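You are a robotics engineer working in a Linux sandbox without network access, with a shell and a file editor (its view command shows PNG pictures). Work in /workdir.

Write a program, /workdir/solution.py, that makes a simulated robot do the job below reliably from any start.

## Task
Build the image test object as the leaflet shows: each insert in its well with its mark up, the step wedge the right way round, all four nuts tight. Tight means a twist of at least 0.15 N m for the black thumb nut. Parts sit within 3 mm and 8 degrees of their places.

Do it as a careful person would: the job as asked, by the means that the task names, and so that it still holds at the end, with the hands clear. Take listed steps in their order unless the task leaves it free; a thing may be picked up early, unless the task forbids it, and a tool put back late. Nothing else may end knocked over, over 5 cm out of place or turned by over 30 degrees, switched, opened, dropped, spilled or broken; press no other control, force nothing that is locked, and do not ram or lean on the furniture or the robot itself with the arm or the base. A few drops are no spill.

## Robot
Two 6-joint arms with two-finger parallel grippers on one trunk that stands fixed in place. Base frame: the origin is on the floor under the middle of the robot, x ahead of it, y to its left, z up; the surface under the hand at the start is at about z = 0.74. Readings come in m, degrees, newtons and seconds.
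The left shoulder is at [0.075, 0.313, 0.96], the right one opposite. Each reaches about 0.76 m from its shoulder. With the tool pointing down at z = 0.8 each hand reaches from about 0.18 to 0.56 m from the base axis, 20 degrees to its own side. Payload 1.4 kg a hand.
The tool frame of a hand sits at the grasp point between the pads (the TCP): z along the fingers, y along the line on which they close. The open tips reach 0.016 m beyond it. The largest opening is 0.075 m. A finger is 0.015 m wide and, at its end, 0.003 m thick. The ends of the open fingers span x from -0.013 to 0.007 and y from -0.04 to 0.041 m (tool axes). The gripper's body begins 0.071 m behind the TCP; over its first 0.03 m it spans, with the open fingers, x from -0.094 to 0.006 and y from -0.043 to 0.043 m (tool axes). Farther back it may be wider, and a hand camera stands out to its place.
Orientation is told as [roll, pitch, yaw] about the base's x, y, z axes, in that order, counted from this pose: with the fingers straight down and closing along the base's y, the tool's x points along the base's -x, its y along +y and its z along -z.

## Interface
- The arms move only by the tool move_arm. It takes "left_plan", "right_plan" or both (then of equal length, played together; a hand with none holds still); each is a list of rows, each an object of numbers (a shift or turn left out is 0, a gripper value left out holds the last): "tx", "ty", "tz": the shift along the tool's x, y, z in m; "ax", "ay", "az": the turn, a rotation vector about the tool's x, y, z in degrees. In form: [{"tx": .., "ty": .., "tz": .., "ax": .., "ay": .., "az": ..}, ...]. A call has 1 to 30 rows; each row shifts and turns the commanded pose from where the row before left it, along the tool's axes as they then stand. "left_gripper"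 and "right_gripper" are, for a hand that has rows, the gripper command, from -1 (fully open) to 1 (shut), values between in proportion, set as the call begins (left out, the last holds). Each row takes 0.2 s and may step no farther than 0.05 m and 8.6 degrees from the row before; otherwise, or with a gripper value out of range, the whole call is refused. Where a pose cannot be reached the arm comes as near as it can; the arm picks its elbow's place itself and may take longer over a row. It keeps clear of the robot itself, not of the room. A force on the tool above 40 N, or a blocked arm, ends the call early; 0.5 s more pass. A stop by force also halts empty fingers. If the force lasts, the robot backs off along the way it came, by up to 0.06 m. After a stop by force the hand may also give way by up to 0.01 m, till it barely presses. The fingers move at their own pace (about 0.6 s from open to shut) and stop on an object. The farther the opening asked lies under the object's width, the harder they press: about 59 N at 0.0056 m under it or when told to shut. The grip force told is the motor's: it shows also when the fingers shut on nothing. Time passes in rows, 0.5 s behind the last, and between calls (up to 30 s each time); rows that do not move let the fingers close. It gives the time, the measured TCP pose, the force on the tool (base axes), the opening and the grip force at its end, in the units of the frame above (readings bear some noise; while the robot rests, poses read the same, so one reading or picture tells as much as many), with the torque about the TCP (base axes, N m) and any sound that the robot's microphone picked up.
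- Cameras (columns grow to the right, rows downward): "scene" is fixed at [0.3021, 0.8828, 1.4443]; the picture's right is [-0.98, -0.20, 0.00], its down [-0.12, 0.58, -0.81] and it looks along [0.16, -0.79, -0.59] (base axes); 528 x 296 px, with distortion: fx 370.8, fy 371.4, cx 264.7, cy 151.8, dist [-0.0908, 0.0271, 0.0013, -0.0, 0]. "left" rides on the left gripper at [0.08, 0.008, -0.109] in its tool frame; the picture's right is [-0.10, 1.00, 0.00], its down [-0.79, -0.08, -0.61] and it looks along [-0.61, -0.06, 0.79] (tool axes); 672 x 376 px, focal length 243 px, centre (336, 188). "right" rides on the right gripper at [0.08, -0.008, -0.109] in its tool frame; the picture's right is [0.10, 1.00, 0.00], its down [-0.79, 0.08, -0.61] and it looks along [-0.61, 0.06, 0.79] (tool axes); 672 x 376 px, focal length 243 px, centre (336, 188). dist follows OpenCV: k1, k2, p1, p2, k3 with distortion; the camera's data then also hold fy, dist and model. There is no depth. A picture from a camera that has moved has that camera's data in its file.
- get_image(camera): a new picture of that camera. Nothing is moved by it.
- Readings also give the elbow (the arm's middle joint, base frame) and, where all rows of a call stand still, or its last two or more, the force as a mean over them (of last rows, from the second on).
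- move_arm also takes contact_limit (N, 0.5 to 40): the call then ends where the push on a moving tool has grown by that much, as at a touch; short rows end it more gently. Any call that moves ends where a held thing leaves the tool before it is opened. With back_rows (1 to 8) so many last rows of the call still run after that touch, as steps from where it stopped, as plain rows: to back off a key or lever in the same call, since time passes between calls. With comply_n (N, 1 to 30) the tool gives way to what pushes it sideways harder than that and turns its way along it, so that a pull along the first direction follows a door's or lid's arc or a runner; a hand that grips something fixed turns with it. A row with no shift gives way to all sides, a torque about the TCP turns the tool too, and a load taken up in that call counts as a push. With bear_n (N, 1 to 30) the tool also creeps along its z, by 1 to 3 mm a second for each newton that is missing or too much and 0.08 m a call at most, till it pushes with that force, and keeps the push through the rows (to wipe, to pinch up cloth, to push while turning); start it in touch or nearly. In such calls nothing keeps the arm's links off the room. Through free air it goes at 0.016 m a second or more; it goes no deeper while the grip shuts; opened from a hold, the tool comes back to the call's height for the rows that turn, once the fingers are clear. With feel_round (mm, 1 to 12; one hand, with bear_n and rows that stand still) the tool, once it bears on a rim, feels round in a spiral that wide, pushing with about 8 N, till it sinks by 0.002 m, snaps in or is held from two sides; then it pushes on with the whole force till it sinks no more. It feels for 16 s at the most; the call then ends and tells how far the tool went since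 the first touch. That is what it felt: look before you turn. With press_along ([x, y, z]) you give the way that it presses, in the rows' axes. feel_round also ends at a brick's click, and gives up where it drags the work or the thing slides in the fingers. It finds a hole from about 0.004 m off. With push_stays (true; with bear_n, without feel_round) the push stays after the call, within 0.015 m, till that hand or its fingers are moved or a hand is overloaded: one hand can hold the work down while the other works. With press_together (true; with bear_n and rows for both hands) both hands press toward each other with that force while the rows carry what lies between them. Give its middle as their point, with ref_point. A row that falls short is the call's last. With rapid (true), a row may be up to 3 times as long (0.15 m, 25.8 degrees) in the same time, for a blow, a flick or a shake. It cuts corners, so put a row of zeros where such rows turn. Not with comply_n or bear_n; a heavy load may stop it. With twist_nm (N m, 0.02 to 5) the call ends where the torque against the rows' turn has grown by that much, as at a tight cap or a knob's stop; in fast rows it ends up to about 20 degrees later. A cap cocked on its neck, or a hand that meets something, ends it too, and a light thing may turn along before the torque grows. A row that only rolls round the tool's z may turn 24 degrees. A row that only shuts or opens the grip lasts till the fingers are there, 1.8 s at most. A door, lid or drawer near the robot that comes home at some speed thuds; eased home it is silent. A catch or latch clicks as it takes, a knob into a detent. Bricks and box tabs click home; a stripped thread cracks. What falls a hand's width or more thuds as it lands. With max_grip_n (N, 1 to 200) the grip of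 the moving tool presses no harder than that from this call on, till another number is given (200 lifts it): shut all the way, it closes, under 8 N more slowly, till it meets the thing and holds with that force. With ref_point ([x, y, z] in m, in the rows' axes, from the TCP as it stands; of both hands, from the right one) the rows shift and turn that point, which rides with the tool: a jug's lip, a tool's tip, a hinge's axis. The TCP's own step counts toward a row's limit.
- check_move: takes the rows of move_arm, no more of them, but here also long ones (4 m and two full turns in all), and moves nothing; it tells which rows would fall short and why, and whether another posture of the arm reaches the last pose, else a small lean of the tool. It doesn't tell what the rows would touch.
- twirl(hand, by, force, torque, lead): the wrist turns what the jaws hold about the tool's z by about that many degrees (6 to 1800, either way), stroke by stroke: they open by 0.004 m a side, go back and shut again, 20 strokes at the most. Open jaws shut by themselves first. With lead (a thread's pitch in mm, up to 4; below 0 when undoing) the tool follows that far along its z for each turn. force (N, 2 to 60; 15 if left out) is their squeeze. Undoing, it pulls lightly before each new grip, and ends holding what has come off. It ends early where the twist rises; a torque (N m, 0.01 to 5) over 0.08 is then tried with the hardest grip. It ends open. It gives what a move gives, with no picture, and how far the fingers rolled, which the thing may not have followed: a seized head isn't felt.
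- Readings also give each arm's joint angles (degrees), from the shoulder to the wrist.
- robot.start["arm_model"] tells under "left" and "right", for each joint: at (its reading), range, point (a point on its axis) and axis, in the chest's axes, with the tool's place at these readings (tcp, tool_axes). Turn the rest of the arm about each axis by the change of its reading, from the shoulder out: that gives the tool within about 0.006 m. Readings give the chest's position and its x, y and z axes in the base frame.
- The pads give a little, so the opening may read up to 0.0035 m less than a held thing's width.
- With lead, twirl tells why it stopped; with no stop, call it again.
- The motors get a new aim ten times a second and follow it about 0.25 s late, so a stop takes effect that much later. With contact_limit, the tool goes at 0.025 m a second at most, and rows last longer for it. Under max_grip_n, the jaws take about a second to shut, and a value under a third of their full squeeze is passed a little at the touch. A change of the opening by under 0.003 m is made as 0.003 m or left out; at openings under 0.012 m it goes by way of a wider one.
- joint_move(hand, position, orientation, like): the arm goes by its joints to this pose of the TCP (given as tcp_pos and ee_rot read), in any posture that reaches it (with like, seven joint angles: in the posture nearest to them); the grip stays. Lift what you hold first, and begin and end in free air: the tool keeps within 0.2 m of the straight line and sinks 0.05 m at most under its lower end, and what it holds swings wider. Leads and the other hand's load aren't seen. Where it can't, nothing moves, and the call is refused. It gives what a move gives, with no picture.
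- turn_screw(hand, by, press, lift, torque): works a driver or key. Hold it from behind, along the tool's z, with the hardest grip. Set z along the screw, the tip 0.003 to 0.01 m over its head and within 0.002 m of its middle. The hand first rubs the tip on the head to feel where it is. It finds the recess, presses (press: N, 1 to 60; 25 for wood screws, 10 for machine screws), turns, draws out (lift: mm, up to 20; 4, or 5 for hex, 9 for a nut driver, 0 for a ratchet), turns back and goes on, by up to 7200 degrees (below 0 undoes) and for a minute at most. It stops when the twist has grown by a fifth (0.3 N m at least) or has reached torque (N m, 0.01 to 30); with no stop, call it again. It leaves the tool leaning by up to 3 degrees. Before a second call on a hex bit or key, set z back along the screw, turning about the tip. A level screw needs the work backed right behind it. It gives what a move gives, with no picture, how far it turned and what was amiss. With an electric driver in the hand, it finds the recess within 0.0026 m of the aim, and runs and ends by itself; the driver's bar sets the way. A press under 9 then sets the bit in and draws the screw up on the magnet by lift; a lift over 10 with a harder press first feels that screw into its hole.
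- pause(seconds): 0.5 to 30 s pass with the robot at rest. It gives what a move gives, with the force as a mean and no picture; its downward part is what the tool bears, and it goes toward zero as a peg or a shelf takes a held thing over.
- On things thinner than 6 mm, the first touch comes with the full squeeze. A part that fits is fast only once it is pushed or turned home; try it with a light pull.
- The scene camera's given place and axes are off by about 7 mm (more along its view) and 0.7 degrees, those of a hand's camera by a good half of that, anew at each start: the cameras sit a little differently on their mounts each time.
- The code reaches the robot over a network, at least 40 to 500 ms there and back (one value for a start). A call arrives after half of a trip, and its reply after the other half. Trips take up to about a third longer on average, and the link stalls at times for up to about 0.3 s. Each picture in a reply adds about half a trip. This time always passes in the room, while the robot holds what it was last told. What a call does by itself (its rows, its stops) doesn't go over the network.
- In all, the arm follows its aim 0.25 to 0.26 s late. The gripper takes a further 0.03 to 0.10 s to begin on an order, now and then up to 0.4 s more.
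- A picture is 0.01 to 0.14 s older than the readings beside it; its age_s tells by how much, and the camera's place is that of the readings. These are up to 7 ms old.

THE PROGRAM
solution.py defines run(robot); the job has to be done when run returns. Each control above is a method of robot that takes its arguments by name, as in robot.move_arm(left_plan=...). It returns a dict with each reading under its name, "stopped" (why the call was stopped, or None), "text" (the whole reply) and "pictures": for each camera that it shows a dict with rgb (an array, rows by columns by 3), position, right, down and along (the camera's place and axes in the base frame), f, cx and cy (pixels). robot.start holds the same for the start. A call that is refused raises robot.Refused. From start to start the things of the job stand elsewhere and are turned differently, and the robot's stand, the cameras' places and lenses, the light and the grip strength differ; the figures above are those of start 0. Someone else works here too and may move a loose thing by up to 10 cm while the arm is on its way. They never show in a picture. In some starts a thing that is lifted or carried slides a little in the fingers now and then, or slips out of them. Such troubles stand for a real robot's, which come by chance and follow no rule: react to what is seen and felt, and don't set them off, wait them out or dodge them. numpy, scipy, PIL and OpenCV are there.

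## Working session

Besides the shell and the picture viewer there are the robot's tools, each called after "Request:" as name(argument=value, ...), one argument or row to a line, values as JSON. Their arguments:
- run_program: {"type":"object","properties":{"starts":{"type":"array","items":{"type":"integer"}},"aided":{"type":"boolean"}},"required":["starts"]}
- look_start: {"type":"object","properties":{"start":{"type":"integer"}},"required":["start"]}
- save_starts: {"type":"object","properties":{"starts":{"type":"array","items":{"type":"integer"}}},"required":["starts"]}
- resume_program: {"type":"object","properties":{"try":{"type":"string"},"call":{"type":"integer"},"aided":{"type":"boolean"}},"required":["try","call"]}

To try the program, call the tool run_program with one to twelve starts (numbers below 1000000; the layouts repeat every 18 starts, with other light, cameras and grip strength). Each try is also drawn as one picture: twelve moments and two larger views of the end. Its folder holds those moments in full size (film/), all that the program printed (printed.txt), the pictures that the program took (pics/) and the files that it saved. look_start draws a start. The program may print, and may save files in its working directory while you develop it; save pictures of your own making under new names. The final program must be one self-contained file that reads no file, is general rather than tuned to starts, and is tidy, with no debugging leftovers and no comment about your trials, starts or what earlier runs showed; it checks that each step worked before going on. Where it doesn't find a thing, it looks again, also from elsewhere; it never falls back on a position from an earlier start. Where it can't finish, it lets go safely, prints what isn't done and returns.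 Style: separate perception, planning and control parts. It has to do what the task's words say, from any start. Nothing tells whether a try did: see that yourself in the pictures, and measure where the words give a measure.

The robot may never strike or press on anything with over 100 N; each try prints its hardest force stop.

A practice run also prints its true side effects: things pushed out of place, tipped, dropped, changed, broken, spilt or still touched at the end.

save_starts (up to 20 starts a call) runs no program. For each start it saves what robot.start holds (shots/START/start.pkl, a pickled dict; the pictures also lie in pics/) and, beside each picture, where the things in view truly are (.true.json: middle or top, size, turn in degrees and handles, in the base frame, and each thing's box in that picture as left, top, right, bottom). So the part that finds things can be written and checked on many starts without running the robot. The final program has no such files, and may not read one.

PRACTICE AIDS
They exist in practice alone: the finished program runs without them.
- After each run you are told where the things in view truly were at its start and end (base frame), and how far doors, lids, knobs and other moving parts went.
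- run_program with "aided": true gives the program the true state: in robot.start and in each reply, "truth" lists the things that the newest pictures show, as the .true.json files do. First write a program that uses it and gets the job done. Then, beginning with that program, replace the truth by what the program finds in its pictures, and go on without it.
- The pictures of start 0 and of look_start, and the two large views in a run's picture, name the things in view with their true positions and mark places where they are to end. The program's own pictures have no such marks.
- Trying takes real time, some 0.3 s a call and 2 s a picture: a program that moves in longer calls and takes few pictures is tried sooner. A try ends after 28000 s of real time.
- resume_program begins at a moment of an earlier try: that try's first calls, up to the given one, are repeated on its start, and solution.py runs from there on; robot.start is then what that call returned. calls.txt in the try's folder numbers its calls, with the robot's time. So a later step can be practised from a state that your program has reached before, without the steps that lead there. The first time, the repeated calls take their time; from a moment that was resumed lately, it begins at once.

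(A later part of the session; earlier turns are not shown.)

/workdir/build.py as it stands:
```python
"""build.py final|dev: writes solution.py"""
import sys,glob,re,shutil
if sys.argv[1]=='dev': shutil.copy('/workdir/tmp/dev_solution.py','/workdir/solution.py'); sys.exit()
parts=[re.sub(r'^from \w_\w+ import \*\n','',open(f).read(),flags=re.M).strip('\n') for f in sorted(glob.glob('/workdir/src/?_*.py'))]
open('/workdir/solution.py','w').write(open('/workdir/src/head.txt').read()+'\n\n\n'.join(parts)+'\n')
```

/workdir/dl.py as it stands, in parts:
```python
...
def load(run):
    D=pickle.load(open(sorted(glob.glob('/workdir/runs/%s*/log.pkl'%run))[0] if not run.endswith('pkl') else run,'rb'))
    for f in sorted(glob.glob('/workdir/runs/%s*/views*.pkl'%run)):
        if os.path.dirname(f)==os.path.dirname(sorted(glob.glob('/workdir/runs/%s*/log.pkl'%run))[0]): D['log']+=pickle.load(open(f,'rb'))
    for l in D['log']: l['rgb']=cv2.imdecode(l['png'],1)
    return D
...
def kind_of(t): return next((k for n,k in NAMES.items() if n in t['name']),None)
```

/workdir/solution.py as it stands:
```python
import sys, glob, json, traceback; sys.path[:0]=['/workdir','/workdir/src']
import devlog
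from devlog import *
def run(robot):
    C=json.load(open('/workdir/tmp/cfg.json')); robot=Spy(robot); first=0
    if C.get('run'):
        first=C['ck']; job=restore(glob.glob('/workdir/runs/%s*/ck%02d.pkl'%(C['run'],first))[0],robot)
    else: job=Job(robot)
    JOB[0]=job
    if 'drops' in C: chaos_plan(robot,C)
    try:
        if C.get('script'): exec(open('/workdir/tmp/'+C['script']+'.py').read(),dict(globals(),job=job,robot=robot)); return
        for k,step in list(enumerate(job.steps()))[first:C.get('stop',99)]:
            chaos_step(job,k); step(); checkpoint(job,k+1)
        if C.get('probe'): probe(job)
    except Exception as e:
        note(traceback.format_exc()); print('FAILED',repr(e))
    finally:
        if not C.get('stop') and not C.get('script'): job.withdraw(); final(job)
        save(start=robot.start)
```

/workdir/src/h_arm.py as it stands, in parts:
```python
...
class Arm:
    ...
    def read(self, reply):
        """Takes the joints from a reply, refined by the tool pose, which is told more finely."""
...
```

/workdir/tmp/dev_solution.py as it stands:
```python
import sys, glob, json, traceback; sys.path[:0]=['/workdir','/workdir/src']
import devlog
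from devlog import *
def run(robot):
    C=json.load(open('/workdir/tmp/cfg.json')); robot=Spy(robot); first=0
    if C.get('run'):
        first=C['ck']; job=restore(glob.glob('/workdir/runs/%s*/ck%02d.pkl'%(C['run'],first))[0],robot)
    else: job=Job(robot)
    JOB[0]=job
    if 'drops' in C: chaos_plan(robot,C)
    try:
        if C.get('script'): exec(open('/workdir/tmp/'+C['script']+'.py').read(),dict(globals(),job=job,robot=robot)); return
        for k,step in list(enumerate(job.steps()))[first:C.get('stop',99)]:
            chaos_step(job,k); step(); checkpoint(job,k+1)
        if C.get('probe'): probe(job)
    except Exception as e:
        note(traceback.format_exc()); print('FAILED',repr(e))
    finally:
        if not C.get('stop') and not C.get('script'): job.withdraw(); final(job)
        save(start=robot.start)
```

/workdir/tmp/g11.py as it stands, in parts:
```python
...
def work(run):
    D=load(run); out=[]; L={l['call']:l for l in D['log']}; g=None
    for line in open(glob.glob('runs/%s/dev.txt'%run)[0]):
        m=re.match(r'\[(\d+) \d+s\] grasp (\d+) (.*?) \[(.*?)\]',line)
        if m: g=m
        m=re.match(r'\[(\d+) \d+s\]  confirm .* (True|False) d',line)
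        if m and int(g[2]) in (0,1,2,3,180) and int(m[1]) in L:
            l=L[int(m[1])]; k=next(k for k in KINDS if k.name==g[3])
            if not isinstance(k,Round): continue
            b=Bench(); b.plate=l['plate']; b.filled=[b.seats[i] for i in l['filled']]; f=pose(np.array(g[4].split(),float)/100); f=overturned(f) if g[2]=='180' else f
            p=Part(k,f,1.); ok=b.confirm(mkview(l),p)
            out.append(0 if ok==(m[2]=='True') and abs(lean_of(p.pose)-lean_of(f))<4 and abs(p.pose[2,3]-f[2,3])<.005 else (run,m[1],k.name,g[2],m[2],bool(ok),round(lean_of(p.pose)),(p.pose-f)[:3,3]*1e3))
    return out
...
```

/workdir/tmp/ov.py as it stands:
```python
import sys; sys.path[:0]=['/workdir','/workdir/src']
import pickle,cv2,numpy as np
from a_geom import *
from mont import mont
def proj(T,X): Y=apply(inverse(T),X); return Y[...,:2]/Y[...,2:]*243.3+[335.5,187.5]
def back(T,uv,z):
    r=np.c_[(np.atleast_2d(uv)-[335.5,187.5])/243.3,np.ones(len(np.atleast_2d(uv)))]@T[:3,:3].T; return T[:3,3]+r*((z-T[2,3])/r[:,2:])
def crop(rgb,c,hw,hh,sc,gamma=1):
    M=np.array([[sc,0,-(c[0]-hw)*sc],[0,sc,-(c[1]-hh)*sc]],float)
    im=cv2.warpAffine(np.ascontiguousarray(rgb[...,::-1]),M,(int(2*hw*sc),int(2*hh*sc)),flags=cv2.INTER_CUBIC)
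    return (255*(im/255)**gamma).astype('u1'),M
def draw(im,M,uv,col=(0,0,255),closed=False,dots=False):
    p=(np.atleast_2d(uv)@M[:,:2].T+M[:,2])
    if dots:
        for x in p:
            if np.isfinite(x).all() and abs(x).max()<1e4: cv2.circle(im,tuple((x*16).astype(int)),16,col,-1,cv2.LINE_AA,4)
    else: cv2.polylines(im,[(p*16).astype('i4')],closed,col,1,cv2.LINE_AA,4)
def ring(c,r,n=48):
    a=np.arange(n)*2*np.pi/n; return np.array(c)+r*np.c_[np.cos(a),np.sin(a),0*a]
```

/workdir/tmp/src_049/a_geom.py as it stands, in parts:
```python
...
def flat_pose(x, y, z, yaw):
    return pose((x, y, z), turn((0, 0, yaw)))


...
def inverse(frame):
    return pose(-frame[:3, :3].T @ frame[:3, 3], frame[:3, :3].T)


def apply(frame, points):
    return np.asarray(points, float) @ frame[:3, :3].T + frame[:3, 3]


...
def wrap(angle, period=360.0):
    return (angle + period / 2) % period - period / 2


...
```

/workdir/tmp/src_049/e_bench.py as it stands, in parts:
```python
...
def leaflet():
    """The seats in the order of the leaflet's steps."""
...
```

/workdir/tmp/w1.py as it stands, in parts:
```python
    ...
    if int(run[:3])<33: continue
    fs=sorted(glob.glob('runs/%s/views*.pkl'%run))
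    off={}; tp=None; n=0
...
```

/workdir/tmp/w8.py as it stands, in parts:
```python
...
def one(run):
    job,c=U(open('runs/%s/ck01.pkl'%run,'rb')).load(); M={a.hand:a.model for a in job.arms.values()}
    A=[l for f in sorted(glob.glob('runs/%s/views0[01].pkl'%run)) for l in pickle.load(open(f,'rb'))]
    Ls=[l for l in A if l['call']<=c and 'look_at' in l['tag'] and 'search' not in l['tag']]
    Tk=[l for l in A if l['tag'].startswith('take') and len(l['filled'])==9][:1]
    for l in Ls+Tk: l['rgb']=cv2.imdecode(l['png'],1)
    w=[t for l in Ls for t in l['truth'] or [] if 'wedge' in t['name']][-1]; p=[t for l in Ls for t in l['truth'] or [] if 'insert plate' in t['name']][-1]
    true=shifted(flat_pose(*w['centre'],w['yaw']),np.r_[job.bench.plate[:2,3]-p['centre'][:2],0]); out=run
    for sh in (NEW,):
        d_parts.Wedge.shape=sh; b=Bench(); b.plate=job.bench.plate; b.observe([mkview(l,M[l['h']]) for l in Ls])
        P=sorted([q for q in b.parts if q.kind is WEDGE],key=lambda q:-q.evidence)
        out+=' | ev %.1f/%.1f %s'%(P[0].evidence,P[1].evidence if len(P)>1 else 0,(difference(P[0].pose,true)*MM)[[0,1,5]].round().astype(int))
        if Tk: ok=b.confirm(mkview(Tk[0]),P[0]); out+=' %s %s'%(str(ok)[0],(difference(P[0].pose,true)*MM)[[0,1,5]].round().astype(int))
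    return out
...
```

```bash
cd /workdir && for r in 034_start23 035_start23 033_start24; do echo == $r; grep -h "drift\|CONTACT nut\|THREADED\|CHECKPOINT\|TIGHT" runs/$r/dev.txt | sed 's/  */ /g' | cut -c1-100 | grep -v "CHECKPOINT \([0-9]\|1[0-5]\) " | head -24; done; ls -la tmp/x*.py; head -c 700 tmp/x3.py; ./sl 033_start23 302 313 150
```

```text
== 034_start23
[306 606s] drift 0 0 1 -2 0 10 plate [330. 7.] 100 F [-0.5, -0.2, 4.9]
== 035_start23
[306 606s] drift -1 -1 0 0 0 0 plate [330. 6.] 100 F [-2.9, -1.6, 5.7]
[306 606s] CONTACT nut -2.4 off [-0.8 -0. ]
[308 609s] drift -1 -1 . 0 0 0 plate [330. 6.] 100 F [3.7, 2.3, 3.4]
[310 612s] drift -1 -1 . 0 -1 0 plate [330. 6.] 100 F [-1.9, -0.4, -4.6]
[312 613s] drift -1 -1 . 0 -1 0 plate [330. 6.] 100 F [-0.8, -0.6, 1.4]
[312 613s] THREADED True
[361 722s] TIGHT strokes 11
[361 722s] CHECKPOINT 17 call 361 cpu 2
[371 741s] drift -1 -1 0 0 0 . plate [331. 8.] 101 F [-0.6, -4.6, 5.0]
[371 741s] CONTACT nut -1.2 off [-0.7 0.4]
[373 744s] drift -1 -1 . 0 0 1 plate [331. 8.] 101 F [2.3, 3.3, 3.2]
[375 746s] drift 0 0 . 0 0 1 plate [331. 7.] 101 F [0.0, 0.2, -4.1]
[377 747s] drift 0 0 . 0 0 1 plate [331. 7.] 101 F [1.8, 1.2, 2.3]
[377 747s] THREADED True
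[434 862s] TIGHT strokes 25
[434 862s] CHECKPOINT 18 call 434 cpu 3
[444 883s] drift 0 -1 0 0 -1 2 plate [331. 8.] 101 F [0.4, -0.5, 7.5]
[444 883s] CONTACT nut -2.9 off [-2.1 1. ]
[446 886s] drift 0 -1 0 0 -1 2 plate [331. 8.] 101 F [3.4, 0.1, 5.4]
[448 888s] drift 0 -1 0 0 -1 2 plate [330. 7.] 101 F [0.4, 1.0, -6.3]
[450 890s] drift 0 -1 0 0 -1 2 plate [330. 7.] 101 F [0.5, -0.3, 2.6]
[450 890s] THREADED True
[499 996s] TIGHT strokes 36
[499 996s] CHECKPOINT 19 call 499 cpu 5
== 033_start24
[295 668s] CHECKPOINT 16 call 295 cpu 50
[305 692s] drift 0 -1 -3 0 -2 -1 plate [338. -25.] -92 F [0.7, 1.3, 5.8]
[305 692s] CONTACT nut -1.3 off [-1.3 3.2]
[307 698s] drift 0 8 -7 1 -4 3 plate [337. -24.] -92 F [-0.3, -0.1, 2.1]
[309 701s] drift 0 8 -7 1 -4 3 plate [337. -24.] -92 F [3.9, 4.5, 1.6]
[311 704s] drift 0 8 -7 1 -3 3 plate [337. -25.] -92 F [0.4, 3.0, -3.3]
[313 706s] drift 0 8 -7 1 -3 3 plate [337. -25.] -92 F [1.1, 0.9, 1.1]
[313 706s] THREADED True
[367 837s] TIGHT strokes 13
[367 837s] CHECKPOINT 17 call 367 cpu 51
[378 860s] drift 0 11 -8 4 -4 3 plate [337. -24.] -92 F [-1.4, -0.7, 5.4]
[378 860s] CONTACT nut -0.8 off [ 0.7 -1. ]
[380 865s] drift 0 11 -8 4 -4 3 plate [337. -24.] -92 F [-0.8, -1.8, 3.4]
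[382 869s] drift 0 11 -8 4 -4 3 plate [337. -24.] -92 F [3.6, 1.7, 2.3]
[384 872s] drift 0 11 -8 4 -4 3 plate [336. -25.] -93 F [1.8, 1.3, -5.6]
[386 874s] drift 0 11 -8 4 -4 3 plate [336. -25.] -93 F [1.2, 0.0, 1.0]
[386 874s] THREADED True
[435 994s] TIGHT strokes 24
[435 994s] CHECKPOINT 18 call 435 cpu 53
[455 1046s] drift 0 11 -8 3 -4 3 plate [337. -24.] -92 F [0.4, 1.1, 7.9]
[455 1046s] CONTACT nut -0.7 off [-1.2 0.3]
[457 1051s] drift 0 11 -8 3 -4 3 plate [337. -24.] -92 F [-0.2, -0.3, 1.5]
[459 1055s] drift 0 11 -8 3 -4 3 plate [337. -24.] -92 F [3.0, -3.3, 0.8]
[461 1058s] drift 1 12 -8 4 -4 3 plate [336. -23.] -92 F [0.0, -0.4, -4.2]
-rw-r--r-- 1 agent agent 1777 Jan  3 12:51 tmp/x1.py
-rw-r--r-- 1 agent agent  664 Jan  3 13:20 tmp/x2.py
-rw-r--r-- 1 agent agent 1397 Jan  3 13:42 tmp/x3.py
-rw-r--r-- 1 agent agent 1332 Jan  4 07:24 tmp/x4.py
-rw-r--r-- 1 agent agent 1266 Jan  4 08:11 tmp/x5.py
-rw-r--r-- 1 agent agent  282 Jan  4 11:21 tmp/x9.py
b=job.bench; seat=b.seats[15]; arm=job.active; H=arm.hand
def tr(what):
    out=[]
    for cam in ('scene',H):
        T=robot.get_image(camera=cam)['truth']; c=(b.plate@seat.frame)[:3,3]
        out+=['%s %.1f z%.2f'%(t['name'][:5],t['yaw'],t['centre'][2]*1e3) for t in T if 'pink' in t['name'] or 'nut' in t['name'] and np.linalg.norm(t['centre']-c)<.04]
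    note('EXP',what,out)
def tool(yaw,rise=0.): return b.plate@seat.frame@pose(rise*UP)@grasp_pose(NUT,yaw,0)
_,first,last=stroke(arm.model,b.plate@seat.frame,b.blocks()); mid=(first+last)/2
for force,angles in ((25,(2.4,)*5),(59,(1,1.5,2,2.4,2.4,2.4,3,3)),(59,(-1,-1.5,-2,-2.4,-2.4,-3,-3,-3,-3,-3))):
    job.approach(arm,lambda:tool(mid,.028[302] held q0.77 c0.98 s0.57 d [0.6 -0.2 -0.9 -0. -0.8 0.]
[302] plate find_plate<approach n130 q0.77 d[0.4 -1.2 -0.1 -0.2 0.3 0.3] err[4.1 -6.4 0.4 -0.1 0.4 -0.2]
[303] move slide<put 4 miss [-1.3 -0.9 0.2 0.1 0.3 0.1] w23.2 z815.9
[305] drift -1 -1 0 0 0 0 plate [330. 6.] 100 F [-0.2, 0.8, 5.2]
[305] move trace<press<put 8 miss [0.7 2.7 0.5 0.3 -0.4 0.1] w23.2 z810.2
[305] CONTACT nut -1.5 off [0.7 2.7]
[307] drift 3 3 1 2 4 16 plate [332. 5.] 99 F [-0.5, -2.7, 3.1]
[307] move trace<press<screw 20 miss [-0.7 -0.5 -1.4 -0.1 0.1 0.1] w22.9 z808.9
[309] drift 3 3 1 2 4 16 plate [332. 5.] 99 F [2.1, -0.5, 2.1]
[309] move trace<press<screw 12 miss [-0.9 -0.3 -1.1 0.1 0.4 0.8] w23.2 z809.1
[311] drift 3 4 1 2 4 16 plate [332. 5.] 99 F [-1.6, 0.5, -4.9]
[311] move slide<screw<put 4 miss [-0.5 -0.4 -11.2 -0.2 0.2 0.] w23.2 z809.9
[313] drift 3 4 1 2 4 16 plate [332. 5.] 99 F [-1.8, 0.2, -0.8]
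[313] move slide<screw<put 2 miss [0.5 0.2 -0. -0.1 -0.1 0.1] w23.2 z809.1
[313] THREADED True
```

```bash
cd /workdir && cat > tmp/w9.py <<'EOF'
from dl import *
import re
S=leaflet()[:6]
for d in [d for r in sys.argv[1:] for d in sorted(glob.glob('runs/%s*/log.pkl'%r))]:
    run=d.split('/')[1]; txt=[(int(m[1]),m[2]) for l in open('runs/%s/dev.txt'%run) if (m:=re.match(r'\[(\d+) \d+s\] +(CONTACT.*|THREADED.*|TIGHT)',l))]
    e=np.zeros(6); tp=None; last=0; out=[]; first=None
    for f in sorted(glob.glob('runs/%s/views*.pkl'%run)):
        for l in pickle.load(open(f,'rb')):
            T=l.get('truth') or []; p=next((t for t in T if 'insert plate' in t['name']),None)
            if not p or len(l['filled'])<10: continue
            tp=flat_pose(*p['centre'][:2],PLATE_TOP,p['yaw']); n=e.copy()
            for t in T:
                for i,s in enumerate(S):
                    if kind_of(t) is s.kind and np.linalg.norm(apply(inverse(tp),t['centre'])-s.frame[:3,3])<.005: n[i]=wrap(t['yaw']-p['yaw'],s.kind.symmetry)
            if len(l['filled'])>=15 and last and abs(n-e).max()>2.5:
                ev=' '.join(re.sub(' +',' ',t.replace('CONTACT ','').replace('THREADED ','').replace('off ','')) for c,t in txt if last<=c<l['call'])
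                out.append('n%d:%d°(%s)'%(len(l['filled']),abs(n-e).max(),ev or l['tag'][:8]))
            if len(l['filled'])<15 or first is None: first=abs(n).max()
            e=n; last=l['call']
    print(run[:3],run[9:],'%d>%d'%(first or 0,abs(e).max()),*out)
EOF
./r w9 038 043 045 046 047 | cut -c1-260
```

```text
038 0 3>3
038 1 7>14 n16:11°(nut -2.9 [1.4 1.4] True)
038 16 4>8 n16:9°(nut 1.1 [-1.8 -0.4] True) n19:6°(nut -0.9 [-1.1 1.2] True)
038 2 3>3
038 3 2>1
038 4 3>5 n16:3°(nut -0.5 [ 0.2 -0. ] True)
043 15 7>7
045 11 4>4
046 11098 2>8 n17:8°(nut -1.5 [-1.9 1.3] True)
046 13116 3>10 n16:7°(nut -1.4 [-1.6 -2.7] True) n17:4°(nut -2.3 [-1.2 0.7] True)
046 14125 4>6 n19:6°(nut -0.8 [0.4 0.7] True)
046 15134 2>4 n17:4°(nut -0.6 [-0.8 -1.5] True)
046 16143 4>5
046 17152 6>10 n16:5°(nut -0.1 [-1.9 1.1] True) n18:3°(nut 0.9 [1.1 0. ] True)
046 18161 2>6 n16:3°(nut -3.5 [-0.4 -1. ] True) n17:5°(nut -0.8 [-0. 0.1] False) n18:4°(nut -4.1 [-4.1 -1.3] False)
046 271828 5>5 n19:3°(nut -1.5 [0.2 0.7] True)
046 31415 2>3
046 777 1>5 n17:4°(nut 0.7 [-2.5 0.4] True)
046 8071 3>5
046 999999 3>4
047 14125 4>10 n19:5°(nut -0.7 [ 0.2 -0.2] True)
047 15134 4>3
047 17152 1>6 n17:5°(nut -2.5 [-0.9 1.6] True) n18:4°(nut 0.9 [0.9 0.4] True)
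```

```bash
cd /workdir && for s in 58173 60190; do ls runs/049_start$s/pics | grep png | sed 's/.png//; s/_left/L/; s/_right/R/' | awk '$1+0>225 && $1+0<420' | tr '\n' ' '; echo; done
```

```text
228L 231L 240L 242L 246L 255L 257L 262L 267L 273L 283L 288L 295L 297L 302L 309L 311L 315L 323L 325L 329L 337L 340R 342R 344R 346R 348R 350R 355R 362R 364R 369R 379R 
226L 230L 238L 240L 245L 251L 258L 270L 274L 281L 284L 288L 295L 298L 302L 309L 311L 316L 323L 326R 329R 331R 333R 335R 337R 341R 349R 351R 355R 366R 411R 415R 
```

```bash
cd /workdir && echo '{}' > tmp/cfg.json && python3 build.py final && wc -l solution.py && awk 'length>120' solution.py | wc -l && python3 -c "import ast;ast.parse(open('solution.py').read())" && grep -n "open(\|import " solution.py | head -30
```

```text
2348 solution.py
0
11:import contextlib
12:import copy
13:import functools
14:import itertools
15:import math
17:import cv2
18:import numpy as np
19:from scipy.linalg import block_diag
20:from scipy.optimize import least_squares
21:from scipy.spatial.distance import cdist
```

```bash
cd /workdir && rm -rf tmp/src_052 && cp -r src tmp/src_052 && cp solution.py tmp/solution_052.py && python3 -c "
s=[70002+2017*k for k in range(12)]
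print(s,[x%18 for x in s])"
```

```text
[70002, 72019, 74036, 76053, 78070, 80087, 82104, 84121, 86138, 88155, 90172, 92189] [0, 1, 2, 3, 4, 5, 6, 7, 8, 9, 10, 11]
```

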